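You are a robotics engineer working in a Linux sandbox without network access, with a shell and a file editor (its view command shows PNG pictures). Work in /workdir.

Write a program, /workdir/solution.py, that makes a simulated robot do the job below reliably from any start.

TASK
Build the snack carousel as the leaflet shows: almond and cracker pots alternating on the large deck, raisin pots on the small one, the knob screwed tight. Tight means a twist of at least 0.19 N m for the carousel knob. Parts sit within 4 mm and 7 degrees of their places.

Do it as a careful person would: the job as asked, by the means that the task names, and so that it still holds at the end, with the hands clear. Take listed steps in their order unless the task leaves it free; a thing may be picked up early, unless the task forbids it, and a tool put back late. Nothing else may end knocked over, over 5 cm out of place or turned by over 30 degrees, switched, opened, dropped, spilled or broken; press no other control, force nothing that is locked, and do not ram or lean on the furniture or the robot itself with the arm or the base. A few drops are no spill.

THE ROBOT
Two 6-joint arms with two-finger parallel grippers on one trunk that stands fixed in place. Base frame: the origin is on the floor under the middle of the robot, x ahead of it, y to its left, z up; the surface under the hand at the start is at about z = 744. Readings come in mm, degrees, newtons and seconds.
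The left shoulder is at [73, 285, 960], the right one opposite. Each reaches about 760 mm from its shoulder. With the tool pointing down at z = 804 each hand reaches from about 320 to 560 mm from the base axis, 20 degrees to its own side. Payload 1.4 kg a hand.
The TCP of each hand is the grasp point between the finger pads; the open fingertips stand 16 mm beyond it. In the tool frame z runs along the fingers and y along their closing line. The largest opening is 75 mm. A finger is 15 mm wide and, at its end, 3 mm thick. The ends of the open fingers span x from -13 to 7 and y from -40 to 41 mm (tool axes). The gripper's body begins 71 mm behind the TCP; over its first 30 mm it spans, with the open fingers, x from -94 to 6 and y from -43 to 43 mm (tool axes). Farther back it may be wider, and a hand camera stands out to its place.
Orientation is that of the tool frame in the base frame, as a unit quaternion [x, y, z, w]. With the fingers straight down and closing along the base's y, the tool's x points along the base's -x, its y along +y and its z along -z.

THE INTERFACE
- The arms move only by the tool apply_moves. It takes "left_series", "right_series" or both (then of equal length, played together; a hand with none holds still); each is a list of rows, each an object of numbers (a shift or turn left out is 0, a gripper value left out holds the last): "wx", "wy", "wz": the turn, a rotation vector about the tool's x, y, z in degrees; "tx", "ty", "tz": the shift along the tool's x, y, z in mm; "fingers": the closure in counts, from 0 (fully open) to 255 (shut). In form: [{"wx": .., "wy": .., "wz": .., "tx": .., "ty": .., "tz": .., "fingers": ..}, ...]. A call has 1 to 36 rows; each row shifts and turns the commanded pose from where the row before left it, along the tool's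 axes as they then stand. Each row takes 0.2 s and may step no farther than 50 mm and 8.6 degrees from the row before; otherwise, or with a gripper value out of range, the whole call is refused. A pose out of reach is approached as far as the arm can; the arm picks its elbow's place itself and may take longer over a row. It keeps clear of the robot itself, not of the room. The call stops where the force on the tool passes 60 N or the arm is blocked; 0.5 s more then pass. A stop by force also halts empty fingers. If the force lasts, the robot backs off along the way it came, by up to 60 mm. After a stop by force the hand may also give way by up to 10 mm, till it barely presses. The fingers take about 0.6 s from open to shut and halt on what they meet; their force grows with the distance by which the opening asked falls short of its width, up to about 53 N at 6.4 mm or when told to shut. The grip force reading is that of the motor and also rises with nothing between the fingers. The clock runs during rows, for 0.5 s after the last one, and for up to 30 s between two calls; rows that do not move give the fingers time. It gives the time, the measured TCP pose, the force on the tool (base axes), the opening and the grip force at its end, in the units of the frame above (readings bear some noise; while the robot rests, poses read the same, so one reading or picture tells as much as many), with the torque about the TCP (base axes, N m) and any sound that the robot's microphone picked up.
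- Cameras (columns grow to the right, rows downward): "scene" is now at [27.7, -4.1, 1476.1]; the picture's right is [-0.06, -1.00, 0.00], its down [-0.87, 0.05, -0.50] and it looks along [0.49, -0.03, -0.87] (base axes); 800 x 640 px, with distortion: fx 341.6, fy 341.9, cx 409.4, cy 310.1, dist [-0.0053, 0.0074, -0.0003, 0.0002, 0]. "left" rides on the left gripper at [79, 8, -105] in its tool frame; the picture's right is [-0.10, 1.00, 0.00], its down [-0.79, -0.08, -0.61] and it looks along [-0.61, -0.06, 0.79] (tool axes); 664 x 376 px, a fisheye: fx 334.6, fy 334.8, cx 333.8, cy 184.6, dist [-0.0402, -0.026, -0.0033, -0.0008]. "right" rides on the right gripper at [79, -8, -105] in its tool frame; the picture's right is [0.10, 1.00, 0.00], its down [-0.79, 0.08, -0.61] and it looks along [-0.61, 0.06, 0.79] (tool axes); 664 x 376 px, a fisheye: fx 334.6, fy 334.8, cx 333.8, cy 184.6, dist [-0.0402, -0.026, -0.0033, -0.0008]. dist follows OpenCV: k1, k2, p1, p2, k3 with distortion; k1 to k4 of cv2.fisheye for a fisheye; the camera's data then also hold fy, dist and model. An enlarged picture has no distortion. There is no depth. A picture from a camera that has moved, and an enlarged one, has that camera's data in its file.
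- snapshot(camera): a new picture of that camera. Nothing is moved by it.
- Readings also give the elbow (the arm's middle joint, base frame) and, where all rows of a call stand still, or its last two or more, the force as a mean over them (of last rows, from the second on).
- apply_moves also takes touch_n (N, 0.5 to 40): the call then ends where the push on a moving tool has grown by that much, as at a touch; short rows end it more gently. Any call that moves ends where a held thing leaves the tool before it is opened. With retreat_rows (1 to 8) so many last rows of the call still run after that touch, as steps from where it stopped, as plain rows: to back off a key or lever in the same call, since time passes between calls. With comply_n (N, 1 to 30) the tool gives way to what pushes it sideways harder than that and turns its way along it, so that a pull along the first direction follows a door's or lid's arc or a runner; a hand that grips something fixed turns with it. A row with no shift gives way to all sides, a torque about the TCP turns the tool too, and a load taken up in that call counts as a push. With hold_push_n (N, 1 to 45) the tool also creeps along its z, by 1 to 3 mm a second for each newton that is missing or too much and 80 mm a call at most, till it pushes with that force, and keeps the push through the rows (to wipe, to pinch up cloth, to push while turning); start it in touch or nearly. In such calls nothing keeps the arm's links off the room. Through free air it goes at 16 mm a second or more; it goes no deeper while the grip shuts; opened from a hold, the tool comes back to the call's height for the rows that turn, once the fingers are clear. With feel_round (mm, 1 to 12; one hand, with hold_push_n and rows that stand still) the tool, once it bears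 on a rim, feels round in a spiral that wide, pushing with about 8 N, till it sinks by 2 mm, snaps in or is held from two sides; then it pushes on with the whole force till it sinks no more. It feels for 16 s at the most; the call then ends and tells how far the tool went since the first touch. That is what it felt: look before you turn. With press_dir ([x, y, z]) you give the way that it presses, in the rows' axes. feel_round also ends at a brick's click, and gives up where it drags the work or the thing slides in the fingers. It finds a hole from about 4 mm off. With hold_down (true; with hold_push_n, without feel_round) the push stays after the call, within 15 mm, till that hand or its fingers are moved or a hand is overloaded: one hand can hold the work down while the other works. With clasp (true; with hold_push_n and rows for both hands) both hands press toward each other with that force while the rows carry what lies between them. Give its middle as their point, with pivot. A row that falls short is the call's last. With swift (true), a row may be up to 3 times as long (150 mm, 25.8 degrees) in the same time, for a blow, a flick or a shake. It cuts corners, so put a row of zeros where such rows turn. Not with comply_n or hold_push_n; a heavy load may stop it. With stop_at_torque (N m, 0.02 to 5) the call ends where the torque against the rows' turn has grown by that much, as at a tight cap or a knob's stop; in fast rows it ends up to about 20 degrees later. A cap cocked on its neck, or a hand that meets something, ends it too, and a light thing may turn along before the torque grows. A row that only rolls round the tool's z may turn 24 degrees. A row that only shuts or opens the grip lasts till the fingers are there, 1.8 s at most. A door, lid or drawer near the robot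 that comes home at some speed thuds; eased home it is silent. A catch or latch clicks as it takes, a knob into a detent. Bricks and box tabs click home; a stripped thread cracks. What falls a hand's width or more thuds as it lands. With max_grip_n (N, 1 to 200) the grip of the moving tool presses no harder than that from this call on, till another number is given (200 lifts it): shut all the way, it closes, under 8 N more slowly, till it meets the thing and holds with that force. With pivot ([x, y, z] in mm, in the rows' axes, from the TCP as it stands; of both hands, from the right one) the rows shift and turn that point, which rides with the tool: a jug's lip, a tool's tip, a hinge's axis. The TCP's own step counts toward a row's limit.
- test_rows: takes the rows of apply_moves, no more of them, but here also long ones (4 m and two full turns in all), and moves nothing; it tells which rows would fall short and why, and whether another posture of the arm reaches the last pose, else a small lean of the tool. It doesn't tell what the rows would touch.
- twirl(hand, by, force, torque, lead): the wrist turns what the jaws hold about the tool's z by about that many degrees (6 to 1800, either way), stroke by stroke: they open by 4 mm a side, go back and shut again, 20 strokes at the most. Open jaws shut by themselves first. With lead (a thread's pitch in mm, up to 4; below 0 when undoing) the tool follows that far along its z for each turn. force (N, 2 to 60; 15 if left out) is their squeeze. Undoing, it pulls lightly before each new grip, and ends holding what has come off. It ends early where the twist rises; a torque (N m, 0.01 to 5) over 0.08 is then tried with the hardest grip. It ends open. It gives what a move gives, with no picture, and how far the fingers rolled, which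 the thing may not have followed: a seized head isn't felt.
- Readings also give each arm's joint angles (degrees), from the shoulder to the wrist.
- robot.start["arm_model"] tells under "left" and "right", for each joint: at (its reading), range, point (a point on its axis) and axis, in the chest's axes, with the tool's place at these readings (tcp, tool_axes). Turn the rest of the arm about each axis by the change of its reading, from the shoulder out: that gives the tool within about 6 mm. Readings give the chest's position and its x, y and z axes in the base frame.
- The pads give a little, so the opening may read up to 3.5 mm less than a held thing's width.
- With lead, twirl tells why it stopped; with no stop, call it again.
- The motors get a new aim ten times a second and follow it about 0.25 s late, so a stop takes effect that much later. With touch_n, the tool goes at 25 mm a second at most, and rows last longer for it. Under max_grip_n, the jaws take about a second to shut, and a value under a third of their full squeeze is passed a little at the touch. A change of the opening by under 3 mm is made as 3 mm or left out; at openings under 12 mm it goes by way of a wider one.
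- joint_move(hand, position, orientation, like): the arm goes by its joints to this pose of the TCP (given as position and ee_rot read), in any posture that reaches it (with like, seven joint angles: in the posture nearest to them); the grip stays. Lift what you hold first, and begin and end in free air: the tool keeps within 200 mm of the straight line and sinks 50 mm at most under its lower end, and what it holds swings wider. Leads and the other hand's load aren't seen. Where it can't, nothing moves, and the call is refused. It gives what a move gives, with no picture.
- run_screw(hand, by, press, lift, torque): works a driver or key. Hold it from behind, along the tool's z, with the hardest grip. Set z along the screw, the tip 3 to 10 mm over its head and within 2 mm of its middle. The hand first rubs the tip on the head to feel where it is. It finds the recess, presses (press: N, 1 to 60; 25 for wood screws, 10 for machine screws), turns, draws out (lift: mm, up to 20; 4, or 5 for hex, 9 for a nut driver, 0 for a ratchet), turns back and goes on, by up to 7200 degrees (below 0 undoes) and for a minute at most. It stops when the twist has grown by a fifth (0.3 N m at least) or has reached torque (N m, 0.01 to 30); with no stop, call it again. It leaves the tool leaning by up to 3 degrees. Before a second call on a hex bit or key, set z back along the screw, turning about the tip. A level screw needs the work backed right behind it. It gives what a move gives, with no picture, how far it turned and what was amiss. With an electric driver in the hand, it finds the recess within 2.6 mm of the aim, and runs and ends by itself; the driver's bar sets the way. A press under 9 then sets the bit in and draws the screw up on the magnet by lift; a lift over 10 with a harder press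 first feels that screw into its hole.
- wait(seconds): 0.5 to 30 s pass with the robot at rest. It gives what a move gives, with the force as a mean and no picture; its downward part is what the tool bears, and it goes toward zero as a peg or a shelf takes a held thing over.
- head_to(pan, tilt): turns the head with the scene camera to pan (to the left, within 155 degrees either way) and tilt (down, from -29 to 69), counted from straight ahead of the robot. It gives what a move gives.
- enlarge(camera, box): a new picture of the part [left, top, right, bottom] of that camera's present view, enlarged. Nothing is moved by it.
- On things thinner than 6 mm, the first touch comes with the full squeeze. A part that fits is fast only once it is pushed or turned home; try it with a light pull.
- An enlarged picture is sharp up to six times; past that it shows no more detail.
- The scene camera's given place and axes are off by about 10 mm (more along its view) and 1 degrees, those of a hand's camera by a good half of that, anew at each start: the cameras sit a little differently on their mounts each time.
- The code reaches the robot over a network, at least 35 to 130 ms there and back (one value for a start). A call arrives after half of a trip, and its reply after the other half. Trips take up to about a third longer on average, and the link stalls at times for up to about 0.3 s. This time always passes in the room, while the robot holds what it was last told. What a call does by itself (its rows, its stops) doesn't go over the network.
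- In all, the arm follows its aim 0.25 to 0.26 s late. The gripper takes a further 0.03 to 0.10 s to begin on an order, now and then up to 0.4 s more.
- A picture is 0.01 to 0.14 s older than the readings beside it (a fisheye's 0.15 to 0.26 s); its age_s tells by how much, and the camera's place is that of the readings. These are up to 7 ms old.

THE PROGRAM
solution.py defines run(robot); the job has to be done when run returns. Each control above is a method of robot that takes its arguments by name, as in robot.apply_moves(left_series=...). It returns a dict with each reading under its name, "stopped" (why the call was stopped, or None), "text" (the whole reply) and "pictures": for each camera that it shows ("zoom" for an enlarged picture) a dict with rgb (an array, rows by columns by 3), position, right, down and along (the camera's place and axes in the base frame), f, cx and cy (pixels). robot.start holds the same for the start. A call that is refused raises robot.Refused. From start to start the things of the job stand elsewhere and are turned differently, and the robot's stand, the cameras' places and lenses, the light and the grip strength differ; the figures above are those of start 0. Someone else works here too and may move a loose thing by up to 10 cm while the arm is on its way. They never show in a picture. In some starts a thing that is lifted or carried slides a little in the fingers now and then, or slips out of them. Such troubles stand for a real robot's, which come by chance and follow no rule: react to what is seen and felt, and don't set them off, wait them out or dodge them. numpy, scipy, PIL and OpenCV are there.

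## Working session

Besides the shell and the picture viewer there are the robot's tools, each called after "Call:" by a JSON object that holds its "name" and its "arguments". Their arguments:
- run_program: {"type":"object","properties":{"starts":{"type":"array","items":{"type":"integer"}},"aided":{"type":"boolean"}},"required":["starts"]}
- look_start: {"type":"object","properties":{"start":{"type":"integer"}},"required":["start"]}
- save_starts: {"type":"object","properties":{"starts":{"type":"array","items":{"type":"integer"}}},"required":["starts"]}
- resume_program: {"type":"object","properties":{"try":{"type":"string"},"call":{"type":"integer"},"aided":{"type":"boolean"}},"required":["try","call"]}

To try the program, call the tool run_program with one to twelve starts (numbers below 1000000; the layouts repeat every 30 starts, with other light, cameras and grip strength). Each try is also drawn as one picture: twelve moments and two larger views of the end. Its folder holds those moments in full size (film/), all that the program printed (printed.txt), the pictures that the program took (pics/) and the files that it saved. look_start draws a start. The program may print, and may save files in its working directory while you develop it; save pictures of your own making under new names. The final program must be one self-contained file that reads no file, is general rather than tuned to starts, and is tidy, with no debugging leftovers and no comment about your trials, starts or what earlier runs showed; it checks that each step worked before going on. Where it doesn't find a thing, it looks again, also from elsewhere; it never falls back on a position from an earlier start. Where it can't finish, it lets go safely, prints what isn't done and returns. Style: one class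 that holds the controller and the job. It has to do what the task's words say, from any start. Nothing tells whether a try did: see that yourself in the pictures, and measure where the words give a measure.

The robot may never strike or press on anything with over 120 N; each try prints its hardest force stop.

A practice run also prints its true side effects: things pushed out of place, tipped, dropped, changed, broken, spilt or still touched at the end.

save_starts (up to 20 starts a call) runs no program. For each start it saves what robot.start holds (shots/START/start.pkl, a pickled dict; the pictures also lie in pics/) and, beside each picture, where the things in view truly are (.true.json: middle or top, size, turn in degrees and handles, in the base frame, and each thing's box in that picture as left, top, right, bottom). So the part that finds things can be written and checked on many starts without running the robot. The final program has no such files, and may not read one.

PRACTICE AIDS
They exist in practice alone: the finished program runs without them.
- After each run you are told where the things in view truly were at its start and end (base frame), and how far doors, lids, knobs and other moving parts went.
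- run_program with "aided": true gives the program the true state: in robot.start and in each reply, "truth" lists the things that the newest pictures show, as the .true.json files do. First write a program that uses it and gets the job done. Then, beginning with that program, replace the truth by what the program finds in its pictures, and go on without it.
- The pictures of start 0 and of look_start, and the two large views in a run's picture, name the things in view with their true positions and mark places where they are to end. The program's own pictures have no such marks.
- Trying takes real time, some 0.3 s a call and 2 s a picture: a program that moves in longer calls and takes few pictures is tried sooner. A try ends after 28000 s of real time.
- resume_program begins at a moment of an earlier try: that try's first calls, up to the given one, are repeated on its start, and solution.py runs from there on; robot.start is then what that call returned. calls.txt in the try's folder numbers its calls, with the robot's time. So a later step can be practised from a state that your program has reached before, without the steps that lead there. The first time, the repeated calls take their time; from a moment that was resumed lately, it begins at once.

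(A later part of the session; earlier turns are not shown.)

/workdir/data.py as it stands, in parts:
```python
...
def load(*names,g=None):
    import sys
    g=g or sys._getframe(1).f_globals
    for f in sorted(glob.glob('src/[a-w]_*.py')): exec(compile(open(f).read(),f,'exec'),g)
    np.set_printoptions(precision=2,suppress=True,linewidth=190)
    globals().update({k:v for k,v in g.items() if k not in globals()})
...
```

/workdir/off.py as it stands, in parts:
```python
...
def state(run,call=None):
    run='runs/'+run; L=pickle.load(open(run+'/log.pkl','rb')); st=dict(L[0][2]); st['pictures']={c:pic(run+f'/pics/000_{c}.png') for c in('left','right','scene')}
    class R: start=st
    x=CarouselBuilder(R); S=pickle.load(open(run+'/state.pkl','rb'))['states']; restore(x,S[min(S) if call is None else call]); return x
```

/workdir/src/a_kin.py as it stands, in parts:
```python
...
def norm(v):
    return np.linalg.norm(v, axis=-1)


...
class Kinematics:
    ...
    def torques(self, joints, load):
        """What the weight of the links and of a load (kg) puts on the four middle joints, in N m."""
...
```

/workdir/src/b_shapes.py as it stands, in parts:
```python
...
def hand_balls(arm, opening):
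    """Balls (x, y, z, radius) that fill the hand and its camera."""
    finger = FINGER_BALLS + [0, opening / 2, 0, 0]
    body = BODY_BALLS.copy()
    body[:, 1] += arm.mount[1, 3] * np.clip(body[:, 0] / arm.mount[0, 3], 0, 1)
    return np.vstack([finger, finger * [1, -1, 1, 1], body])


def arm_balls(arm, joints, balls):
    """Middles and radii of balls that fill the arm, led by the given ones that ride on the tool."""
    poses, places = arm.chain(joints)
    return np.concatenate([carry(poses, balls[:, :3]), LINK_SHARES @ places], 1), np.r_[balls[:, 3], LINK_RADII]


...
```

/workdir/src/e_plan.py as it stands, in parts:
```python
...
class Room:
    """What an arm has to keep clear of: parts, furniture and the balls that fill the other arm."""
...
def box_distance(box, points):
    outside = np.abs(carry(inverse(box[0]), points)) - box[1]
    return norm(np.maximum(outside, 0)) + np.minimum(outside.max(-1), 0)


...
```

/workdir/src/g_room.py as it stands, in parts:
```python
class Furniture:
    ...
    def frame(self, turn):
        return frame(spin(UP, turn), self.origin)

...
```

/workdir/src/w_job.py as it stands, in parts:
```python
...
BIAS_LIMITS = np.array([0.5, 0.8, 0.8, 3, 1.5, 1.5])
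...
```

```bash
cd /workdir && sed -n 360,690p src/w_job.py; cat src/x_rec.py
```

```text
    def put_away(self, arm):
        """Sets the held part down wherever that is easiest."""
        stops, room = self.scene.stops(arm.held.kind), self.room()
        costs = [taking_costs(arm, room, stop, inverse(arm.held.pose)[None]).min() + stop.tilt / 20 for stop in stops]
        if not np.isfinite(costs).any():
            raise Trouble(f"there is no place to set the {arm.held.kind} down")
        self.set_down(arm, stops[np.argmin(costs)])

    def move_aside(self, parts):
        """Sets one of these parts down at a free spot: the first one that can be taken."""
        for part in parts:
            stops = self.scene.stops(part.kind)
            if way := stops and Planner(self.arms, Room(self.scene.parts, self.scene.furniture), stops).best([part]):
                self.take(*way[:3])
                return self.set_down(way[0], way[3])
        raise Trouble("what is in the way cannot be moved")

    def fetch(self, seat, entry):
        """Gets a part into a hand so that it can go to this seat. Gives the arm."""
        scene = self.scene

        def plan(parts, without=()):
            room = Room([part for part in scene.parts if part not in without], scene.furniture)
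            return Planner(self.arms, room, scene.stops(seat.kind), seat, entry).best(parts)

        for _ in range(7):
            parts = [part for part in scene.loose if part.kind == seat.kind]
            parts = [part for part in parts if part in scene.in_the_sweep()] or parts
            if not parts:
                raise Trouble(f"no {seat.kind} is in sight")
            if way := plan(parts):
                arm, part, grip, target = way
                self.take(arm, part, grip)
                if target is seat:
                    return arm
                self.set_down(arm, target)
                continue
            others = [other for other in scene.loose if other not in parts and other.kind not in DECKS]
            others = sorted(others, key=lambda other: min(other.distance(part.middle) for part in parts))[:4]
            if not plan(parts, others):
                break
            self.move_aside(sorted(others, key=lambda other: not plan(parts, [other])))
        raise Trouble(f"no grip on the {seat.kind} suits its seat")

    def peck(self, arm, rim, offset, touching=False):
        """Lowers the held part toward a rim and past it. Gives where it has got to, counted from the rim."""
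        above = shifted(rim, offset + 4 * UP)
        self.glide(arm, above, 4, touching=touching)
        if not touching:
            self.settle(arm, above, 1.0)
        self.glide(arm, shifted(rim, offset - 9 * UP), 3, touching=True)
        print('   peck', offset[:2], (arm.tool - rim)[:3] @ arm.held.pose[:, 3])  #D
        return (arm.tool - rim)[:3] @ arm.held.pose[:, 3]

    def insert(self, arm, rim, enough, pecks, touching=False):
        """Lowers the held part at least so far past a rim, and tries beside it when it lands on the rim.
        Gives the tool's pose at the rim's height where it went in, or None."""
        outward = unit((rim[:3, 3] - arm.kinematics.base) * [1, 1, 0])
        for offset in pecks @ [outward, np.cross(UP, outward)]:
            miss = self.peck(arm, rim, offset, touching)
            if miss[2] < -enough:
                return shifted(rim, miss * [1, 1, 0])
        return None

    def feel_in(self, arm):
        self.steer(arm, [arm.tool], touching=True)
        try:
            self.play(arm, [arm.command] * 3, hold_push_n=5, feel_round=2.5, press_dir=(-arm.tool[2, :3]).tolist())
        finally:
            self.anchor(arm, arm.reading)

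    def slide_down(self, arm, shoulder, height):
        """Takes the held part from the stud over the post's shoulder, and on until the tool is at this height."""
        if self.insert(arm, shoulder, 3.5, PECKS, touching=True) is None:
            with contextlib.suppress(Trouble):
                self.feel_in(arm)
            print('   felt', (arm.tool - shoulder)[:3, 3])  #D
            if arm.tool[2, 3] > shoulder[2, 3] - 4:
                raise Trouble(f"the {arm.held.kind} did not go over the post")
        end, way = frame(shoulder[:3, :3], [*arm.tool[:2, 3], height]), arm.tool[2, 3] - height
        for rest in np.linspace(way, 0, 2 + int(abs(way) / 25))[1:]:
            self.glide(arm, shifted(end, rest * UP), 7, touching=True)
            print('   slide', (arm.tool - shifted(end, rest * UP))[:3, 3], arm.force)  #D
            if arm.tool[2, 3] > height + rest + 15:
                break

    # ---- the steps

    def thread(self, kind):
        """Puts a part on the post."""
        scene, foot = self.scene, self.scene.foot
        while kind == "large deck" and not self.holder and scene.in_the_sweep():
            self.move_aside(scene.in_the_sweep())
        seat = scene.next_seat(kind)
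        entry, stud = foot.top[2] - seat.pose[2, 3], foot.height - foot.drums[1, 3]
        arm = self.holder or self.fetch(seat, entry)
        tool, short = self.hover(arm, foot, scene.next_seat(kind), entry)
        rim = self.insert(arm, shifted(tool, entry * UP), 3.5, 2 * PECKS)
        scene.estimate.loosen_together(scene.carousel, 0.5, 0)
        if rim is None:
            raise Trouble(f"the {kind} did not go over the stud")
        self.slide_down(arm, shifted(rim, -stud * UP), tool[2, 3] + short)
        part = scene.next_seat(kind)
        part.pose[:3, :3] = spin(UP, bearing_of(arm.carried.pose[:3, 0]))
        on_foot = inverse(foot.pose) @ part.pose
        scene.stack.append(part)
        scene.estimate.enter(part, [0.3, 0.3, 0.4, 0.2, 0.2, 6 * (kind in DECKS)])
        scene.estimate.loosen_together(scene.carousel, 0.7, 0)
        self.let_go(arm, UP)
        self.confirm(arm, part, lambda: part.at(foot.pose @ on_foot))

    def ring_angles(self, deck):
        """For each of a deck's rings, how far round it is from the handiest place."""
        handy = bearing_of(self.right.kinematics.base - deck.middle)
        return wrapped(bearing_of(deck.drums[2:, :3] @ deck.pose[:3, :3].T) - handy)

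    def turn_deck(self, arm, deck, degrees):
        """Turns a deck by the held pot that stands in one of its rings, as far as the arm can."""
        scene, start = self.scene, arm.tool
        riders, pot, shares = scene.riders(deck), arm.carried.middle, np.linspace(-0.3, 1, 9)
        paths, costs = [np.tile(start, (len(shares), 1, 1))], np.zeros(len(shares))
        for angle in np.linspace(0, degrees, 2 + int(abs(degrees) / 5))[1:]:
            motion = turn_about(deck.middle, spin(UP, angle))
            tools = motion @ turn_about(pot, spin(UP, (shares - 1) * angle)) @ start
            room = Room([part.at(motion @ part.pose) if part in riders else part for part in scene.parts], scene.furniture)
            strains = np.maximum(costs, strain(arm, room, hand_balls(arm, arm.width + 10), tools, shifted(tools, 30 * UP)))
            if strains.min() > 6:
                break
            paths, costs = [*paths, tools], strains
        if len(paths) > 1:
            self.steer(arm, paced(np.array(paths)[:, costs.argmin()], 6, 6), touching=True)
            turned = bearing_of(arm.carried.middle - deck.middle) - bearing_of(pot - deck.middle)
            for part in riders:
                part.pose = turn_about(deck.middle, spin(UP, turned)) @ part.pose
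            print('   turn %.0f of %.0f share %.1f' % (wrapped(turned), degrees, shares[costs.argmin()]), (arm.tool - paths[-1][costs.argmin()])[:3, 3])  #D

    def place_pot(self):
        """Puts a pot into the handiest free ring of the top deck, and turns the deck on for the next one."""
        scene, deck = self.scene, self.scene.stack[-1]
        ring = min(scene.free_rings(deck), key=lambda ring: abs(self.ring_angles(deck)[ring]))
        entry = deck.drums[2, 3] - deck.drums[2, 2]
        arm = self.holder or self.fetch(scene.ring_seat(deck, ring), entry)
        scene.estimate.loosen_together(scene.riders(deck), 0, 2)
        tool, _ = self.hover(arm, deck, scene.ring_seat(deck, ring), entry)
        if self.insert(arm, shifted(tool, entry * UP), 0.6 * entry, 2 * PECKS[:5]) is None:
            raise Trouble("the pot did not go into its ring")
        angles, others = self.ring_angles(deck), [other for other in scene.free_rings(deck) if other != ring]
        if others:
            self.turn_deck(arm, deck, -min(angles[others], key=abs) * 0.8)
        elif deck.kind == "small deck":
            self.turn_deck(arm, deck, wrapped(self.ring_angles(scene.stack[2])[1] - angles[0], 120))
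        pot = scene.ring_seat(deck, ring)
        scene.pots.append(pot)
        scene.estimate.enter(pot, [1, 1, 1, 2, 2, 0])
        scene.estimate.loosen_together(scene.carousel, 0.5, 0)
        scene.estimate.loosen_together(scene.riders(deck), 0, 4)
        self.let_go(arm, UP)
        self.confirm(arm, pot, lambda: scene.ring_seat(deck, ring))

    def turned(self, tool, degrees):
        """The tool's pose turned clockwise about the post."""
        return turn_about(self.scene.foot.top, spin(-UP, degrees)) @ tool

    def twist(self, arm, tool, degrees, pace, **options):
        self.steer(arm, paced(self.turned(tool, np.linspace(0, degrees, 2 + int(abs(degrees) / 2))), 10, pace), **options)

    def start_knob(self):
        """Sets the knob on the stud and gives it a first turn."""
        scene, foot = self.scene, self.scene.foot
        arm = self.holder or self.fetch(scene.next_seat("knob"), LEAD_IN)
        rim = shifted(self.hover(arm, foot, scene.next_seat("knob"), LEAD_IN)[0], LEAD_IN * UP)
        beside_the_hole = self.peck(arm, rim, 5.5 * rim[:3, 1])
        if self.insert(arm, rim, 0.6 * LEAD_IN - beside_the_hole[2], 1.5 * PECKS) is None:
            raise Trouble("the knob did not go onto the stud")
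        knob, start = arm.carried, arm.tool
        grip, degrees = longest_stroke(arm, self.room(), knob, inverse(arm.held.pose)[None])
        back = wrapped(turn_of((knob.pose @ grip @ inverse(start))[:3, :3])[2])
        print('   first', back, degrees)  #D
        if degrees > 0:
            self.twist(arm, shifted(start, -3 * UP), -back, 6, touching=True)
            self.twist(arm, shifted(knob.pose @ grip, -6 * UP), degrees, 6, touching=True)
        print('   sank', arm.carried.top - knob.top, arm.torque, arm.force)  #D
        knob.pose = frame(pos=[*foot.top[:2], arm.carried.pose[2, 3]])
        scene.stack.append(knob)
        scene.estimate.enter(knob, [0.5, 0.5, 1.5, 2, 2, 0])
        scene.estimate.loosen_together(scene.carousel, 3, 0)
        self.let_go(arm, UP)

    def find_knob(self, arm):
        """Measures anew where the knob is on the post; turning it may shift the whole carousel."""
        scene, knob, view = self.scene, self.scene.stack[-1], self.hand_view(arm)
        for shift in 0.7, 8:
            scene.estimate.loosen(knob, [0, 0, shift / 2, 0.2, 0.2, 0])
            scene.estimate.loosen_together(scene.carousel, shift, 0)
            before = knob.top  #D
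            if scene.estimate.observe(view, scene.stack[-3:], scene.parts, search=True):
                print('   knob', view.n, '%.2f' % support([Edges.of(view, knob, 3, scene.parts)]), knob.top - before, 'gap %.1f' % scene.knob_gap)  #D
                return
        scene.drop(knob)
        raise Trouble("the knob is not on the post")

    def wrench(self, arm, tool, press):
        """Turns the gripped knob on little by little. Gives how far, and the twist that it has held against."""
        self.steer(arm, [tool] * (1 + press // 3), touching=True, press=press)
        twists = [0, 0]
        for degrees in range(2, 17, 2):
            self.steer(arm, [self.turned(tool, degrees)], touching=True, press=press)
            twists.append(arm.torque[2])
            twist = np.convolve(twists, [0.5, 0.5]).max() - TWIST_DOUBT
            if twist > 1.6 * TIGHT:
                break
        print('      wrench', press, np.array(twists[2:]) * 100, difference(arm.tool, self.turned(tool, degrees)))  #D
        return degrees, twist

    def stroke(self, arm, tool, degrees, presses):
        """Grips the knob, turns it until it resists, and lets go. Gives how far it turned, and whether it is tight."""
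        knob, twist = self.scene.stack[-1], 0
        self.set_fingers(arm, 0, 5, max_grip_n=200)
        if not arm.spans(knob):
            raise Trouble("the fingers missed the knob")
        self.steer(arm, [tool] * 3, touching=True, press=HOLD_DOWN[0])
        try:
            self.twist(arm, tool, degrees, 4 if self.scene.knob_gap < 5 else 7, touching=True, press=HOLD_DOWN[0], stop_at_torque=0.2)
        except Trouble:
            degrees = -turn_of((arm.tool @ inverse(tool))[:3, :3])[2]
            more, twist = self.wrench(arm, self.turned(tool, degrees), next(presses))
            degrees += more
        print('   stroke gap %.1f turned %.0f' % (self.scene.knob_gap, degrees), difference(arm.tool, self.turned(tool, degrees)), (arm.torque * 100), arm.force, arm.width)  #D
        self.steer(arm, [self.turned(tool, degrees)] * int(1 - arm.load / 0.3), touching=True)
        self.set_fingers(arm, opening_for(knob, 9))
        knob.pose = shifted(knob.pose, -degrees / 360 * PITCH * UP)
        return degrees, twist > TIGHT

    def tighten_knob(self):
        scene, knob = self.scene, self.scene.stack[-1]
        room = Room([part for part in scene.parts if part is not knob], scene.furniture)
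        grips = np.array([grip_on(knob, lean, *HOLDS["knob"][0][:2]) for lean in range(-70, 31, 5)])
        knob.pose = frame(pos=knob.pose[:3, 3])
        arm, (grip, degrees) = max(((arm, longest_stroke(arm, room, knob, grips)) for arm in self.arms), key=lambda way: way[1][1])
        if degrees <= 0:
            raise Trouble("no hand can turn the knob where it is")
        print('   strokes', arm.side, degrees, angle_between(grip[:3, 2], -UP))  #D

        def tool(turned):
            return frame(spin(UP, -turned), knob.pose[:3, 3]) @ grip

        self.park(but=arm)
        self.come_to(arm, tool(degrees), way_out(tool(degrees)), 25, opening_for(knob, 9))
        self.find_knob(arm)
        self.glide(arm, tool(degrees), 6)
        turned, tight, presses = degrees, False, itertools.cycle(HOLD_DOWN)
        for count in range(int(3600 / degrees)):
            if count % 3 == 0:
                self.find_knob(arm)
            self.twist(arm, tool(turned), -turned, 7.3)
            if count % 3 != 2:
                self.find_knob(arm)
            self.settle(arm, tool(0), 1.0, 1)
            turned, tight = self.stroke(arm, tool(0), degrees, presses)
            if tight:
                break
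        self.find_knob(arm)
        self.glide(arm, self.staging(arm, arm.tool, way_out(arm.tool), 25))
        if not tight or scene.knob_gap > 6:
            raise Trouble("the knob jams above its seat" if tight else "the knob does not get tight")

    # ---- the whole job

    def next_step(self):
        """Adds the next part to the carousel. Tells whether the carousel is finished with that."""
        kind = self.scene.next_kind
        if kind == "pot":
            self.place_pot()
        elif kind == "knob":
            self.start_knob()
        elif kind:
            self.thread(kind)
        else:
            self.tighten_knob()
        return not kind

    def withdraw(self, keep_hold=False):
        """After a mishap: sets down what is held, unless it is to be kept, and gets the empty hands clear."""
        for arm in self.arms:
            if arm.held and not arm.spans(arm.held):
                self.scene.last_seen[arm.held.kind] = arm.tool[:3, 3]
                arm.held, arm.load = None, 0
            if norm(arm.joints - PARKED) > 12:
                if not arm.held:
                    self.set_fingers(arm, arm.width + 11)
                self.glide(arm, self.staging(arm, arm.tool, UP, 20))
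        self.park(but=self.holder)
        if self.holder and not keep_hold:
            self.put_away(self.holder)
            self.park()

    def report(self, finished):
        """Prints what is not done."""
        scene = self.scene
        undone = [f"put on the {kind}" for kind in ORDER[len(scene.carousel) - 1 if scene else 0:]]
        if finished:
            self.park()
            undone = [f"check the {part.kind}, which is not seen at its place" for part in scene.lost([self.head_view()], scene.pots)]
        else:
            undone.append("screw the knob tight")
        print("Not done: " + ", ".join(undone) if undone else "The carousel is built and its knob is tight.")

    def build(self):
        for pan, tilt in (0, 57), (4, 52), (-4, 61):
            with attempting("finding the parts"):
                self.survey(pan, tilt)
                break
        finished, failures = False, 0
        while self.scene and not finished and failures < 8:
            print('STEP', self.scene.next_kind, failures, 'call', len(self.robot.log) - 1, 't', self.robot.t); self.robot.keep(self)  #D
            failures += 1
            with attempting(self.scene.next_kind or "tightening"):
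                if failures > 1 or self.scene.missing():
                    self.withdraw(keep_hold=failures % 2 == 0)
                    if not self.holder:
                        self.look_again()
                finished, failures = self.next_step(), 0
        for _ in range(0 if finished or not self.scene else 3):
            with attempting("letting go"):
                self.withdraw()
        with attempting("the last look"):
            self.report(finished)


import pickle, time, traceback
np.set_printoptions(precision=1,suppress=True,linewidth=170)
class Rec:
    def __init__(s,robot):
        s.r=robot; s.start=robot.start; s.Refused=robot.Refused; s.log=[('start',{},s.strip(robot.start))]; s.misses=[]; s.t=0; s.states={}; s.views={}
    def strip(s,r):
        o=dict(r); o['pictures']={c:{k:v for k,v in p.items() if k!='rgb'} for c,p in r.get('pictures',{}).items()}; return o
    def __getattr__(s,n):
        def f(**k):
            r=getattr(s.r,n)(**k); s.log.append((n,k,s.strip(r))); s.t=r.get('t',s.t)
            for l in r['text'].split('\n'):
                if l and not r.get('pictures') and not l.startswith(('t:','left_','right_','left joints','right joints','chest','head','scene','zoom','Picture','picture','truth','stops so far')): print('   !! call',len(s.log)-1,l[:90],r.get('left_position'),r.get('right_position'),s.t)
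            return r
        return f
    def held(s,x,views,part,arm,seen):
        h=part.at(inverse(arm.tool)@part.pose); t=''
        for view,ok in zip(views,seen):
            view.pose=view.carrier.camera(view)[0]; e=Edges.of(view,part,3,x.scene.parts); t+=' %d%s%.2f/%.1f'%(view.n,'-+'[ok],support([e]),e.share_in_view)
            s.views[view.n]=(view.pose,[(p.kind,p.pose.copy(),p.scale) for p in x.scene.parts+[part]],np.packbits(view.blocked))
        print('   hold'+t,h.middle-arm.held.middle,difference(h.pose,arm.held.pose)[3:])
    def keep(s,x):
        S=x.scene; things=[S.estimate,S.head,*x.arms,*S.parts]; P=lambda p:p and (p.kind,p.pose.copy(),p.scale)
        s.states[len(s.log)-1]=copy.deepcopy(dict(arms=[{**{k:v for k,v in vars(a).items() if k!='kinematics'},'held':P(a.held)} for a in x.arms],head=S.head.pose,scale=S.scale,cov=S.estimate.covariance,
            owners=[things.index(o) for o in S.estimate.owners],furniture={k:v for k,v in vars(S.furniture).items() if k!='view'},**{k:[P(p) for p in getattr(S,k)] for k in('loose','stack','pots')}))
    def save(s): pickle.dump(s.log,open('log.pkl','wb')); pickle.dump(dict(states=s.states,misses=s.misses,views=s.views),open('state.pkl','wb'))
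def restore(x,d):
    S=x.scene=Scene.__new__(Scene); S.head=Head(d['head']); S.estimate=Estimate(d['scale']); S.furniture=Furniture.__new__(Furniture); vars(S.furniture).update(d['furniture']); S.last_seen={}
    for k in('loose','stack','pots'): setattr(S,k,[Part(*p) for p in d[k]])
    for a,v in zip(x.arms,d['arms']): vars(a).update(v); a.held=v['held'] and Part(*v['held'])
    S.foot=S.stack[0]; things=[S.estimate,S.head,*x.arms,*S.parts]; S.estimate.owners=[things[i] for i in d['owners']]; S.estimate.covariance=d['cov']
def spy(rec):
    obs=Scene.observe
    def observe(S,view,H=(),**k):
        a=view.carrier; H=list(H)
        if not isinstance(a,Arm) or not rec.states: return obs(S,view,H,**k)
        near=min(S.parts,key=lambda p:p.distance(a.tool[:3,3])); b=near.top-a.tool[:3,3]; ok=obs(S,view,H,**k)
        E=[(p,Edges.of(view,p,3,S.parts+H)) for p in S.parts]; low=min([(support([e]),p.kind) for p,e in E if e.share_in_view>.7 and e.trust.sum()>15],default=(1,''))
        print('   see',view.n,'-+'[ok],near.kind,'%.2f/%.2f'%(support([dict(E)[near]]),dict(E)[near].share_in_view),near.top-a.tool[:3,3]-b,'low %.2f %s'%low if low[0]<.6 else '')
        rec.views[view.n]=(view.pose,[(p.kind,p.pose.copy(),p.scale) for p in S.parts+H],np.packbits(view.blocked)); return ok
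    Scene.observe=observe
RESUME=None
def run(robot):
    robot=Rec(robot); spy(robot); t=time.time()
    if RESUME: robot.start=RESUME['start']
    x=CarouselBuilder(robot)
    if RESUME:
        restore(x,RESUME['state']); x.survey=lambda*a:0
    try: x.build()
    except Exception: print(traceback.format_exc())
    if x.scene: robot.keep(x)
    robot.save(); print(' '*2400); print('END t',robot.t,'real %.0f cpu %.0f'%(time.time()-t,time.process_time()))
```

```bash
cd /workdir && cat body2.py; cat body.py; cat src/x11.py; cat mock2.py; cat mks.sh; cat off.py
```

```text
from off import *
import re,collections
x=state('024_start35')
for a in x.arms: a.errors=0*a.errors
P=pickle.load(open('runs/026_start0/probe.pkl','rb')); why=collections.Counter(); bad=[]; good=[]
for side,J,t in P:
    m=re.search(r'\(row (\d+): (.*?); short by ([\d.]+)',t); row=int(m[1])-1 if m else len(J); why[m and m[2]]+=1
    good+=[(side,j) for j in J[max(0,row-6):row]]
    if m and 'meet' in m[2] and row>9: bad.append((side,J[row],J[row-1],m[2],float(m[3])))
print(why,len(bad)); pickle.dump((bad,good),open('body2.pkl','wb'))
im=np.full((900,1500,3),255,np.uint8)
def dot(p,c):
    cv2.circle(im,(int(p[0]*1.5),int((1200-p[2])*1.5)),2,c,-1); cv2.circle(im,(int(550+abs(p[1])*1.5),int(500-p[0]*1.5)),2,c,-1)
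G=[]
for side,q,q0,w,s in bad:
    a=getattr(x,side); M,R=arm_balls(a,(q+q0)[None]/2,hand_balls(a,75)); M=M[0]; d=box_distance(Room.BODY[0],M)-R; i=d.argmin(); G.append((d[i],i-len(d),*M[i]))
    if d[i]<45: dot(M[i],(255,0,0) if d[i]>25 else (0,160,0) if d[i]>10 else (0,0,255) if d[i]>-5 else (0,0,0))
for z in range(700,1200,50): cv2.putText(im,str(z),(0,int((1200-z)*1.5)),0,.4,(0,0,0))
for v in range(0,350,50): cv2.putText(im,str(v),(int(v*1.5),880),0,.4,(0,0,0)); cv2.putText(im,str(v),(520,int(500-v*1.5)),0,.4,(0,0,0))
for v in range(0,600,50): cv2.putText(im,str(v),(int(550+v*1.5),560),0,.4,(0,0,0))
cv2.imwrite('m.png',im[...,::-1]); G=np.array(G)
for b in sorted(set(G[:,1])):
    g=G[G[:,1]==b,0]
    if len(g)>5: print(int(b),len(g),np.percentile(g,[5,25,50,75,95]))
from off import *
import re
def cmds(L,side):
    T=frame(Rotation.from_quat(L[0][2][side+'_ee_rot']).as_matrix(),L[0][2][side+'_position']); out={}
    for n,(name,k,r) in enumerate(L):
        if name=='joint_move' and k['hand']==side: T=frame(Rotation.from_quat(k['orientation']).as_matrix(),k['position'])
        if side+'_series' in k and name=='apply_moves':
            out[n]=[]
            for w in k[side+'_series']:
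                T=T@frame(rotation([w['wx'],w['wy'],w['wz']]),[w['tx'],w['ty'],w['tz']]); out[n].append(T)
    return out
if __name__=='__main__':
  x=state('024_start35'); bad=[]; good=[]
  for a in x.arms: a.errors=0*a.errors
  for run in sorted(glob.glob('runs/02[14]_*')):
    L=pickle.load(open(run+'/log.pkl','rb')); last=None
    for a in x.arms:
        for n,T in cmds(L,a.side).items():
            r=L[n][2]; key=[k for k in r if 'out of reach' in k]; q=a.kinematics.solve(np.array(T))[0]
            if key:
                row=int(re.match(r'rows? (\d+)',r[key[0]])[1])-1; M,R=arm_balls(a,q[row][None],hand_balls(a,r[a.side+'_width'])); d=box_distance(Room.BODY[0],M[0])-R
                if 'body' in r[key[0]]: bad.append((a.side,q[row]))
                if last is None or norm(q[row]-last)>15: print(run[5:],n,a.side,r[key[0]][-52:],q[row].round(),T[row][:3,3].round(),'gap %.0f ball %d'%(d.min(),d.argmin()-len(d)),M[0,d.argmin()].round())
                last=q[row]; q=q[:row]
            if not r['stopped']: good+=[(a.side,j) for j in q]
  pickle.dump((bad,good),open('body.pkl','wb')); print(len(bad),len(good))
def run(robot):
    import re
    x=CarouselBuilder(Rec(robot)); x.clear_view(); rng=np.random.default_rng(1); out=[]; t0=time.time()
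    for a in x.arms: x.anchor(a,a.command); a.errors=0*a.errors
    for trial in range(1400):
        a=x.arms[trial%2]; K=a.kinematics
        while True:
            q=rng.uniform(K.limits[:,0]+4,K.limits[:,1]-4,(400,6)); q[:,0]=rng.uniform(-80,85,400); T=K.chain(q)[0]; M,R=arm_balls(a,q,hand_balls(a,75)); d=(box_distance(Room.BODY[0],M)-R).min(1)
            ok=(T[:,0,3]>130)&(T[:,2,3]>730)&(T[:,2,3]<1080)&(T[:,2,2]<0.1)&(K.solve(T)[1]>24)&(norm(K.solve(T)[0]-q)<1)
            ok&=(d<10)&(d>-30) if trial%6<4 else (d>30)&(norm((M[:,:-13]-K.base)[...,:2]).min(1)<70)
            if ok.any(): q=q[ok][0]; break
        goal=K.chain(q[None])[0][0]; away=unit((goal[:3,3]-K.base)*[1,1,0]+[150,0,0])*100; mid=shifted(goal,away); high=shifted(mid,(1050-mid[2,3])*UP)
        j=np.clip(K.solve(np.array([a.command,high,mid]))[0],*(K.limits+[3,-3]).T)
        J=np.vstack([np.linspace(j[0],j[1],7)[1:],np.linspace(j[1],j[2],4)[1:],np.linspace(j[2],q,21)[1:]]); P=K.chain(J)[0]
        steps=difference(np.linalg.solve([a.command,*P[:-1]],P),np.eye(4)).round(4).tolist()
        try: r=robot.test_rows(**{a.side+'_series':[dict(zip(("tx","ty","tz","wx","wy","wz"),s)) for s in steps]})
        except robot.Refused as e: continue
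        out.append((a.side,J,r['text']))
        if time.time()-t0>600: break
    pickle.dump(out,open('probe.pkl','wb')); print(len(out),out[0][2][:600])
"""mock2.py RUN [call]: whole job on the surveyed scene, perfect robot, no vision"""
import sys; from off import *
import mock
class M(mock.Mock):
    def __init__(s,x):
        s.x=x; s.g=globals(); s.start=x.robot.start; s.s={k:v for k,v in s.start.items() if k!='pictures'}; s.n=s.t=0
        s.K={a.side:a.kinematics for a in x.arms}; s.T={a.side:a.command for a in x.arms}
        for a in x.arms: s.apply_moves(**{a.side+'_series':[dict.fromkeys(('tx','ty','tz','wx','wy','wz'),0)]})
    def joint_move(s,**k): return s.out()
    def apply_moves(s,**k):
        mock.Mock.apply_moves(s,**k); s.n-=1
        for a in s.x.arms:
            h=a.side; q=s.K[h].solve(s.T[h][None])[0]; q=q[0]+np.pad(a.GIVE*(s.K[h].torques(q,a.load)-s.K[h].torques(q,0))[0],1); T=s.K[h].chain(q[None])[0][0]
            s.s[h+'_position']=list(T[:3,3]); s.s[h+'_ee_rot']=list(Rotation.from_matrix(T[:3,:3]).as_quat()); s.s[h+'_joint angles']=list(np.insert(q,2,0))
        return s.out()
def go(run,call=None):
    x=state(run,call); m=M(x); x.robot=Rec(m); x.robot.keep=lambda x:0; x.survey=lambda*a:0
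    for a in x.arms: a.drift=0
    Arm.spans=lambda a,p:True; Estimate.observe=lambda*a,**k:True
    blank=View(x.robot.start['pictures']['left'],x.left); blank.blocked[:]=1
    x.hand_view=x.look=lambda*a:blank; x.confirm=x.look_again=x.find_knob=lambda*a:0; x.head_view=lambda:blank
    def check(arm):
        n=len(x.watch(arm))
        if n<2: print('FEW VIEWS',arm.held.kind,n)
        return True
    x.check_hold=check
    peck=x.peck; x.peck=lambda a,r,o,t=False:peck(a,r,o,t)*(norm(o)<5.4)
    def stroke(arm,tool,deg,p):
        x.scene.stack[-1].pose=shifted(x.scene.stack[-1].pose,-8*UP); CarouselBuilder.stroke(x,arm,tool,deg,p); return deg,True
    x.stroke=stroke
    t=time.time(); x.build(); print('MOCK',run,m.n,'calls %.0f s, cpu %.0f'%(m.t,time.time()-t))
if __name__=='__main__': go(sys.argv[1],*map(int,sys.argv[2:]))
for s in "$@"; do echo "== $s"; grep -v -E 'peck|closed|slide|STEP|turn |stroke gap|sank|first|carousel is built' mk/$s.txt | awk '!/^ plan/ || !/stops 0 seat/ || /cost ([7-9]|[0-9][0-9])\./' | cut -c1-130 | uniq | head -${N:-20}; done
"""offline helper: x=state(run,call)"""
from data import *; load()
import time
exec(open('src/x_rec.py').read())
def state(run,call=None):
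    run='runs/'+run; L=pickle.load(open(run+'/log.pkl','rb')); st=dict(L[0][2]); st['pictures']={c:pic(run+f'/pics/000_{c}.png') for c in('left','right','scene')}
    class R: start=st
    x=CarouselBuilder(R); S=pickle.load(open(run+'/state.pkl','rb'))['states']; restore(x,S[min(S) if call is None else call]); return x
```

```bash
cd /workdir && export OMP_NUM_THREADS=1 OPENBLAS_NUM_THREADS=1 && cat > body3.py <<'E'
from off import *
import collections
x=state('024_start35')
for a in x.arms: a.errors=0*a.errors
bad,good=pickle.load(open('body2.pkl','rb')); bad1,good1=pickle.load(open('body.pkl','rb'))
print(collections.Counter(b[3] for b in bad), x.right.kinematics.base, x.right.kinematics.shoulder,x.right.kinematics.limits)
def balls(L):
    out=[]
    for s,q,*_ in L:
        a=getattr(x,s); M,R=arm_balls(a,q[None],hand_balls(a,75)); M=M[0].copy(); M[:,1]*=-a.kinematics.sign; out.append(M)
    return np.array(out),R
bb=[b for b in bad if 'body' in b[3]]
B,R=balls(bb); B1,_=balls(bad1); G,_=balls(good[::2]); G1,_=balls(good1[::12])
def clr(M,boxes): return np.min([(box_distance(b,M)-R).min(1) for b in boxes],0)
def box(lo,hi): lo,hi=np.array(lo,float),np.array(hi,float); return frame(pos=(lo+hi)/2),(hi-lo)/2
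for name,boxes in dict(old=Room.BODY,
   a=[box([-40,-435,815],[163,435,890]),Room.BODY[1]],
   b=[box([-40,-445,800],[168,445,895]),Room.BODY[1]],
   c=[box([-40,-445,800],[168,445,895]),Room.BODY[1],box([20,235,880],[125,335,990])],
   d=[box([-40,-460,700],[172,460,897]),Room.BODY[1],box([10,225,880],[135,345,1000])],
   ).items():
    print(name,'bad',np.percentile(clr(B,boxes),[5,50,80,90,95,99,100]),'real',np.percentile(clr(B1,boxes),[0,50,90,100]),'good',np.percentile(clr(G,boxes),[0,1,10,50]),'realgood',np.percentile(clr(G1,boxes),[0,.1,1,10]))
c=clr(B,boxes)
for i in np.argsort(-c)[:25]: print('%.0f'%c[i],bb[i][1].round(),B[i][0].round(),B[i][-14].round(),bb[i][4])
c=clr(B1,boxes)
for i in np.argsort(-c)[:25]: print('%.0f'%c[i],bad1[i][1].round(),B1[i][0].round(),B1[i][-14].round())
E
python3 body3.py
```

```text
Counter({"the arm would meet the robot's body": 678, 'the arm would meet the other arm': 2}) [  60.1 -299.8  960. ] 19.96421799119615 [[-148.  173.]
 [ -88.  118.]
 [   2.  175.]
 [ -88.   88.]
 [   2.  178.]
 [-118.  118.]]
old bad [-20.3   4.9  42.3  58.8  73.7  90.8 115.1] real [ 3.6 24.9 68.2 77.2] good [-45.8 -26.5  -9.2  22.9] realgood [ 9.  12.7 45.8 98.1]
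a bad [-20.1  -1.8  43.8  63.3  78.7  95.8 120.1] real [-15.8  -5.9  69.2  80.8] good [-45.8 -23.5  -8.7  18.1] realgood [ -4.9   0.1  44.6 102. ]
b bad [-25.7  -7.1  38.4  58.   73.5  90.8 114.3] real [-22.7 -10.9  62.1  75.5] good [-45.8 -28.8 -14.2  12.1] realgood [-9.9 -5.6 38.3 96.7]
c bad [-27.9 -10.9  -4.3  -0.9   2.9  17.5  31.5] real [-22.7 -14.  -10.3  15.3] good [-45.8 -29.  -15.7   5.2] realgood [-9.9 -5.6 15.2 25.1]
d bad [-37.2 -17.6 -11.1  -8.   -4.3   6.7  20.2] real [-26.7 -18.  -14.5   4.9] good [-75.5 -39.  -23.   -2.4] realgood [-14.8 -11.9  -0.9  11.2]
20 [-38. -34. 134.  68.  29. -18.] [254. 283. 991.] [  97.  304. 1037.] 4.0
19 [-57. -20. 142.  64.  44.   5.] [257. 311. 965.] [ 105.  302. 1039.] 4.0
14 [ -4. -50. 136.  66. 165.  23.] [ 107.  484. 1094.] [  70.  334. 1032.] 7.0
11 [-59. -30. 143.  46.  51. -22.] [252. 370. 938.] [ 87. 373. 967.] 5.0
10 [ 42. -37. 131.  80. 147.  46.] [ 213.  365. 1035.] [  78.  270. 1027.] 4.0
10 [-13. -35. 139.  76.  31.  -1.] [171. 189. 974.] [  58.  262. 1072.] 4.0
7 [ 36. -40. 136.  60. 144.  20.] [265. 298. 985.] [ 101.  290. 1024.] 4.0
7 [ 70. -50. 137.  54. 113.   8.] [211. 179. 996.] [  76.  271. 1024.] 3.0
6 [-72.  -3. 137.  65.  21. -12.] [ 275.  379. 1007.] [ 110.  349. 1023.] 4.0
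3 [ 63. -13. 155.  45. 169. -17.] [ 282.  277. 1003.] [ 121.  300. 1034.] 7.0
2 [-56. -28. 156.  45.  16.  16.] [253. 290. 936.] [ 110.  277. 1019.] 8.0
2 [  0. -16. 133.  70.  34. -26.] [207. 179. 941.] [ 119.  295. 1019.] 8.0
1 [ -9. -25. 158.  23. 147. -12.] [187. 499. 942.] [ 93. 363. 958.] 4.0
1 [-72. -49. 144.  51.  16.  -3.] [ 256.  373. 1017.] [ 106.  302. 1018.] 5.0
-0 [ 27. -63. 141.  54. 105. -10.] [218. 235. 979.] [  85.  331. 1017.] 5.0
-0 [ -9. -41. 137.  58.  46. -16.] [250. 237. 969.] [ 105.  303. 1017.] 6.0
-1 [ 31. -62. 138.  60.  60. -22.] [ 185.  174. 1003.] [  90.  309. 1016.] 6.0
-1 [  2.  59. 124.  78. 150. -57.] [249. 477. 819.] [347. 385. 916.] 5.0
-1 [-49. -25. 146.  51.  40.   9.] [235. 321. 903.] [ 117.  293. 1016.] 6.0
-1 [-56. -53. 153.  30.  66. -13.] [257. 413. 956.] [ 93. 376. 955.] 3.0
-2 [-14.  36. 135.  83.  41. 103.] [210. 164. 926.] [352. 249. 912.] 3.0
-2 [ 69.  66.  76. -34.  61. -74.] [ 271. -380.  855.] [ 362. -246.  823.] 5.0
-3 [ 45.  68.  94.  84.  82. -92.] [195. 185. 702.] [340. 194. 780.] 5.0
-3 [  22.   40.  136.   49.  129. -107.] [229. 394. 811.] [364. 311. 868.] 4.0
-3 [ 14.  17. 139.  74. 146.   9.] [208. 436. 953.] [ 146.  309. 1040.] 6.0
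5 [ 42. -52. 138.  54.  91.  -3.] [229. 207. 981.] [  91.  288. 1022.]
-14 [ 71.  62.  56.  38. 130.  75.] [ 329. -187.  792.] [ 175. -232.  833.]
-14 [ 44. -49. 142.  44.  98.   6.] [250. 199. 971.] [  99.  259. 1003.]
-15 [ 71.  62.  56.  38. 130.  75.] [ 328. -186.  792.] [ 174. -232.  833.]
-15 [ 71.  61.  57.  37. 130.  75.] [ 328. -187.  795.] [ 174. -232.  835.]
-15 [ 71.  62.  56.  38. 130.  75.] [ 328. -186.  791.] [ 174. -232.  833.]
-15 [ 71.  61.  56.  39. 130.  75.] [ 328. -186.  799.] [ 174. -232.  840.]
-15 [ 71.  62.  56.  38. 130.  75.] [ 328. -187.  791.] [ 174. -232.  832.]
-15 [ 71.  62.  56.  38. 130.  75.] [ 328. -186.  792.] [ 174. -232.  833.]
-15 [ 71.  62.  56.  38. 130.  75.] [ 328. -187.  792.] [ 174. -232.  833.]
-16 [ 71.  62.  56.  38. 130.  75.] [ 327. -188.  793.] [ 173. -233.  833.]
-17 [ 71.  61.  59.  35. 130.  76.] [ 325. -185.  789.] [ 172. -231.  829.]
-18 [ 71.  61.  60.  35. 130.  76.] [ 325. -183.  787.] [ 171. -229.  828.]
-24 [-44.  10. 151.  -5.  46. -33.] [318. 362. 805.] [165. 432. 815.]
-24 [-44.  10. 151.  -5.  45. -33.] [318. 362. 805.] [165. 433. 815.]
-24 [-44.  10. 151.  -5.  45. -33.] [318. 363. 806.] [165. 433. 815.]
-24 [-44.  10. 151.  -5.  46. -33.] [318. 362. 805.] [165. 432. 815.]
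-24 [-44.  10. 151.  -5.  46. -33.] [317. 362. 805.] [165. 432. 815.]
-24 [ 24. -45. 143.  45.  81. -10.] [263. 230. 942.] [119. 295. 993.]
-25 [-44.  10. 151.  -5.  45. -33.] [317. 363. 805.] [164. 432. 815.]
-25 [-45.  10. 152.  -5.  45. -33.] [317. 364. 807.] [164. 433. 815.]
-26 [ 24. -45. 144.  44.  81.  -9.] [265. 228. 943.] [121. 293. 991.]
-26 [-36. -57. 141.  83.  52. -83.] [203. 311. 958.] [ 69. 399. 999.]
-26 [ 25. -43. 143.  43.  82.  -9.] [267. 224. 940.] [124. 289. 991.]
-27 [-44.  11. 153.  -7.  45. -35.] [312. 356. 798.] [162. 432. 807.]
```

```bash
cd /workdir && export OMP_NUM_THREADS=1 OPENBLAS_NUM_THREADS=1 && cat > mass.py <<'E'
from off import *
x=state('024_start35')
for run in sorted(glob.glob('runs/02[14]_*')):
    L=pickle.load(open(run+'/log.pkl','rb')); M=pickle.load(open(run+'/state.pkl','rb'))['misses']; bias=dict(left=0,right=0); out=[]
    for m in M:
        if len(m)<16: continue
        n=int(m[14]); side='left' if 'left_series' in L[n][1] else 'right'; a=getattr(x,side); miss=np.array(m[8:14]); load=m[15]
        if not m[0]:
            if load>0.2:
                q=np.delete(L[n][2][side+'_joint angles'],2)[None]; g=np.pad(a.GIVE*(a.kinematics.torques(q,1)-a.kinematics.torques(q,0))[0],1); raw=miss-bias[side]
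                out.append('   %d load %.2f est %.2f |g| %.1f raw %s miss %s'%(n,load,load+g@raw/(g@g),norm(g),raw,np.array(m[2:5])))
            bias[side]=np.clip(bias[side]-0.5*miss,-BIAS_LIMITS,BIAS_LIMITS)
    print(run); print('\n'.join(out[:4]))
E
python3 mass.py
```

```text
runs/021_start60
   140 load 0.23 est 0.19 |g| 7.2 raw [ 0.2  0.2  0.2 -0.1  0.4  0.2] miss [0.8 1.2 0.5]
   141 load 0.23 est 0.16 |g| 7.6 raw [ 0.4 -0.1 -0.2  0.3  0.5  0.5] miss [-0.   0.1  3.9]
   142 load 0.23 est 0.17 |g| 7.6 raw [ 0.1 -0.1  0.2 -0.1  0.5  0.2] miss [ 0.2 -0.1  0.7]
   152 load 0.23 est 0.18 |g| 7.8 raw [ 0.3  0.2 -0.7  0.5  0.6  0.8] miss [ 0.1 -1.3  2.2]
runs/021_start66
   121 load 0.23 est 0.21 |g| 7.5 raw [-0.2  0.1 -0.2  0.   0.1 -0.2] miss [1.5 1.2 0.4]
   122 load 0.23 est 0.21 |g| 8.0 raw [-0.   0.  -0.1 -0.1  0.1  0. ] miss [1.3 1.7 0.3]
   123 load 0.23 est 0.23 |g| 8.0 raw [ 0.   0.3 -0.4  0.5  0.1 -0.1] miss [-0.7  0.  -0.6]
   133 load 0.23 est 0.21 |g| 8.2 raw [ 0.1  0.2 -0.1  0.   0.2  0.2] miss [-1.6 -3.  -0.4]
runs/021_start70
   163 load 0.23 est 0.26 |g| 10.7 raw [-0.1  0.3 -0.1  0.2 -0.2 -0.2] miss [-1.8  0.2 -2.8]
   164 load 0.23 est 0.27 |g| 11.2 raw [ 0.1 -0.1  0.4  0.4  0.   0.1] miss [-2.3  1.7 -0.6]
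   165 load 0.23 est 0.30 |g| 11.2 raw [ 0.   0.1  0.1  0.7 -0.  -0.3] miss [-1.3  0.8 -2.2]
   175 load 0.23 est 0.29 |g| 11.2 raw [-0.1  0.2  0.2  0.6  0.  -0. ] miss [-0.8 -0.7 -1.5]
runs/021_start76
   152 load 0.28 est 0.35 |g| 7.2 raw [ 0.2  0.1  0.4 -0.3  0.4  0.3] miss [-0.5 -0.4 -1.9]
   154 load 0.28 est 0.37 |g| 7.8 raw [-0.1  0.5 -0.2  0.2 -0.6 -0.1] miss [ 0.3  0.2 -3.9]
   155 load 0.28 est 0.36 |g| 7.9 raw [ 0.   0.5 -0.5  0.5 -0.6  0.2] miss [-1.  -0.8 -0.8]
   165 load 0.28 est 0.36 |g| 7.9 raw [ 0.1  0.3 -0.1  0.3 -0.6 -0.2] miss [-0.7 -0.7  0.2]
runs/021_start80

runs/021_start83
   240 load 0.27 est 0.33 |g| 7.6 raw [ 0.1  0.4  0.3 -0.4  0.3  0.1] miss [-0.5 -0.  -2.6]
   242 load 0.27 est 0.33 |g| 7.9 raw [ 0.1  0.6 -0.6  0.7  0.4 -0.1] miss [-1.   0.1 -0.5]
   243 load 0.27 est 0.34 |g| 7.9 raw [-0.   0.5  0.1 -0.1  0.4  0. ] miss [ 0.2  0.4 -2.5]
   253 load 0.27 est 0.34 |g| 7.9 raw [ 0.1  0.4 -0.2  0.4  0.5  0. ] miss [-0.3  0.   1.4]
runs/021_start86
   139 load 0.29 est 0.15 |g| 8.7 raw [-0.  -0.3 -0.3 -0.9  0.7 -0.2] miss [ 6.1 -1.   6.3]
   140 load 0.29 est 0.15 |g| 11.7 raw [ 0.  -0.5 -0.7 -1.4 -0.2  0.2] miss [ 4.5 -2.1 11.2]
   141 load 0.29 est 0.14 |g| 11.5 raw [-0.1 -0.4 -0.4 -1.6 -0.1 -0.1] miss [ 1.9 -0.9  2.9]
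   151 load 0.29 est 0.15 |g| 11.3 raw [-0.  -0.4 -0.5 -1.5  0.2  0.1] miss [ 0.  -1.2  1.2]
runs/024_start110
   220 load 0.34 est 0.60 |g| 8.1 raw [ 0.1  1.   0.4  1.8 -0.7  0. ] miss [-11.1  -0.2 -12.6]
   221 load 0.34 est 0.66 |g| 10.7 raw [-0.8  1.4  0.6  3.2  2.3 -1.3] miss [ -0.7  19.  -16.9]
   222 load 0.34 est 0.67 |g| 10.9 raw [-1.2  1.2  1.2  3.3  3.5 -1.4] miss [ -0.1  17.3 -13.7]
   232 load 0.34 est 0.56 |g| 10.5 raw [-1.2  0.9  1.5  1.7  3.4 -1.6] miss [ 4.4 10.3 -3.1]
runs/024_start113
   214 load 0.26 est 0.24 |g| 7.6 raw [ 0.2 -0.  -0.  -0.2 -0.2  0.3] miss [ 1.5 -0.7  0.8]
   215 load 0.26 est 0.19 |g| 8.0 raw [ 0.1 -0.6  0.5 -0.5 -0.5  0.1] miss [-0.5 -0.2  3.1]
   216 load 0.26 est 0.21 |g| 8.0 raw [ 0.2 -0.2 -0.3 -0.  -0.3  0.4] miss [ 0.9 -0.6  1.9]
   226 load 0.27 est 0.21 |g| 7.9 raw [ 0.  -0.4  0.2 -0.1 -0.4  0.3] miss [-0.5  0.3  0.2]
runs/024_start35
   171 load 0.29 est 0.17 |g| 8.1 raw [ 0.2 -0.2 -0.4  0.2 -0.9  0.4] miss [ 1.7 -2.2  4.8]
   173 load 0.29 est 0.17 |g| 8.6 raw [-0.2 -0.7 -0.2  0.1  0.8 -0.1] miss [4.2 5.2 7.2]
   174 load 0.29 est 0.15 |g| 8.5 raw [-0.1 -0.6  0.  -0.2  1.1  0. ] miss [1.9 2.1 2.8]
   184 load 0.29 est 0.14 |g| 8.5 raw [ 0.  -0.5 -0.2 -0.1  1.1  0.2] miss [ 0.3 -0.5  1.8]
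runs/024_start40
   140 load 0.24 est 0.12 |g| 11.1 raw [-0.  -0.3  0.1 -1.3  0.2  0.2] miss [ 5.  -0.7  6.5]
   141 load 0.24 est 0.16 |g| 11.4 raw [ 0.1 -0.4 -0.4 -0.7 -0.  -0. ] miss [ 1.7 -0.9  6.5]
   142 load 0.24 est 0.17 |g| 11.3 raw [ 0.  -0.3 -0.3 -0.6  0.2  0.3] miss [1.  0.4 1.6]
   152 load 0.24 est 0.20 |g| 11.3 raw [-0.  -0.2 -1.  -0.1 -0.1 -0.1] miss [ 1.2 -0.8  2.8]
runs/024_start49
   103 load 0.33 est 0.19 |g| 10.1 raw [ 0.  -0.4 -0.8 -1.1  0.5  0. ] miss [ 4.3  7.1 14.8]
   104 load 0.33 est 0.14 |g| 11.1 raw [ 0.  -0.4 -0.4 -2.1 -0.  -0. ] miss [2.7 3.1 7.2]
   105 load 0.33 est 0.13 |g| 11.0 raw [-0.  -0.4 -0.2 -2.2  0.2 -0.1] miss [1.8 0.3 3. ]
   115 load 0.33 est 0.17 |g| 10.8 raw [ 0.1 -0.5 -0.6 -1.6 -0.  -0. ] miss [0.7 0.6 2.9]
runs/024_start82
   325 load 0.32 est 0.23 |g| 8.4 raw [ 0.1 -0.4  0.  -0.7 -0.2  0.1] miss [3.5 0.1 4.8]
   326 load 0.32 est 0.18 |g| 10.9 raw [ 0.1 -0.6  0.2 -1.5  0.1  0.2] miss [ 2.5 -1.4  5.5]
   327 load 0.32 est 0.19 |g| 10.8 raw [-0.1 -0.8  0.3 -1.4 -0.3 -0.1] miss [0.8 0.2 3.5]
   337 load 0.32 est 0.19 |g| 10.7 raw [-0.1 -0.4 -0.  -1.5  0.   0. ] miss [2.7 0.5 0.6]
runs/024_start96
   185 load 0.23 est 0.24 |g| 7.9 raw [ 0.1  0.2 -0.1  0.   0.   0.2] miss [ 0.1  0.1 -1.6]
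   187 load 0.23 est 0.31 |g| 8.5 raw [-0.   0.8 -1.2  0.9 -0.5  0.1] miss [ 0.2 -0.7 -2.1]
   188 load 0.23 est 0.31 |g| 8.5 raw [-0.1  1.  -1.8  1.3 -0.5  0.3] miss [ 0.3 -0.1  0.2]
   198 load 0.23 est 0.29 |g| 8.5 raw [-0.1  0.7 -1.6  1.3 -0.4 -0. ] miss [ 1.1 -0.1  3.9]
```

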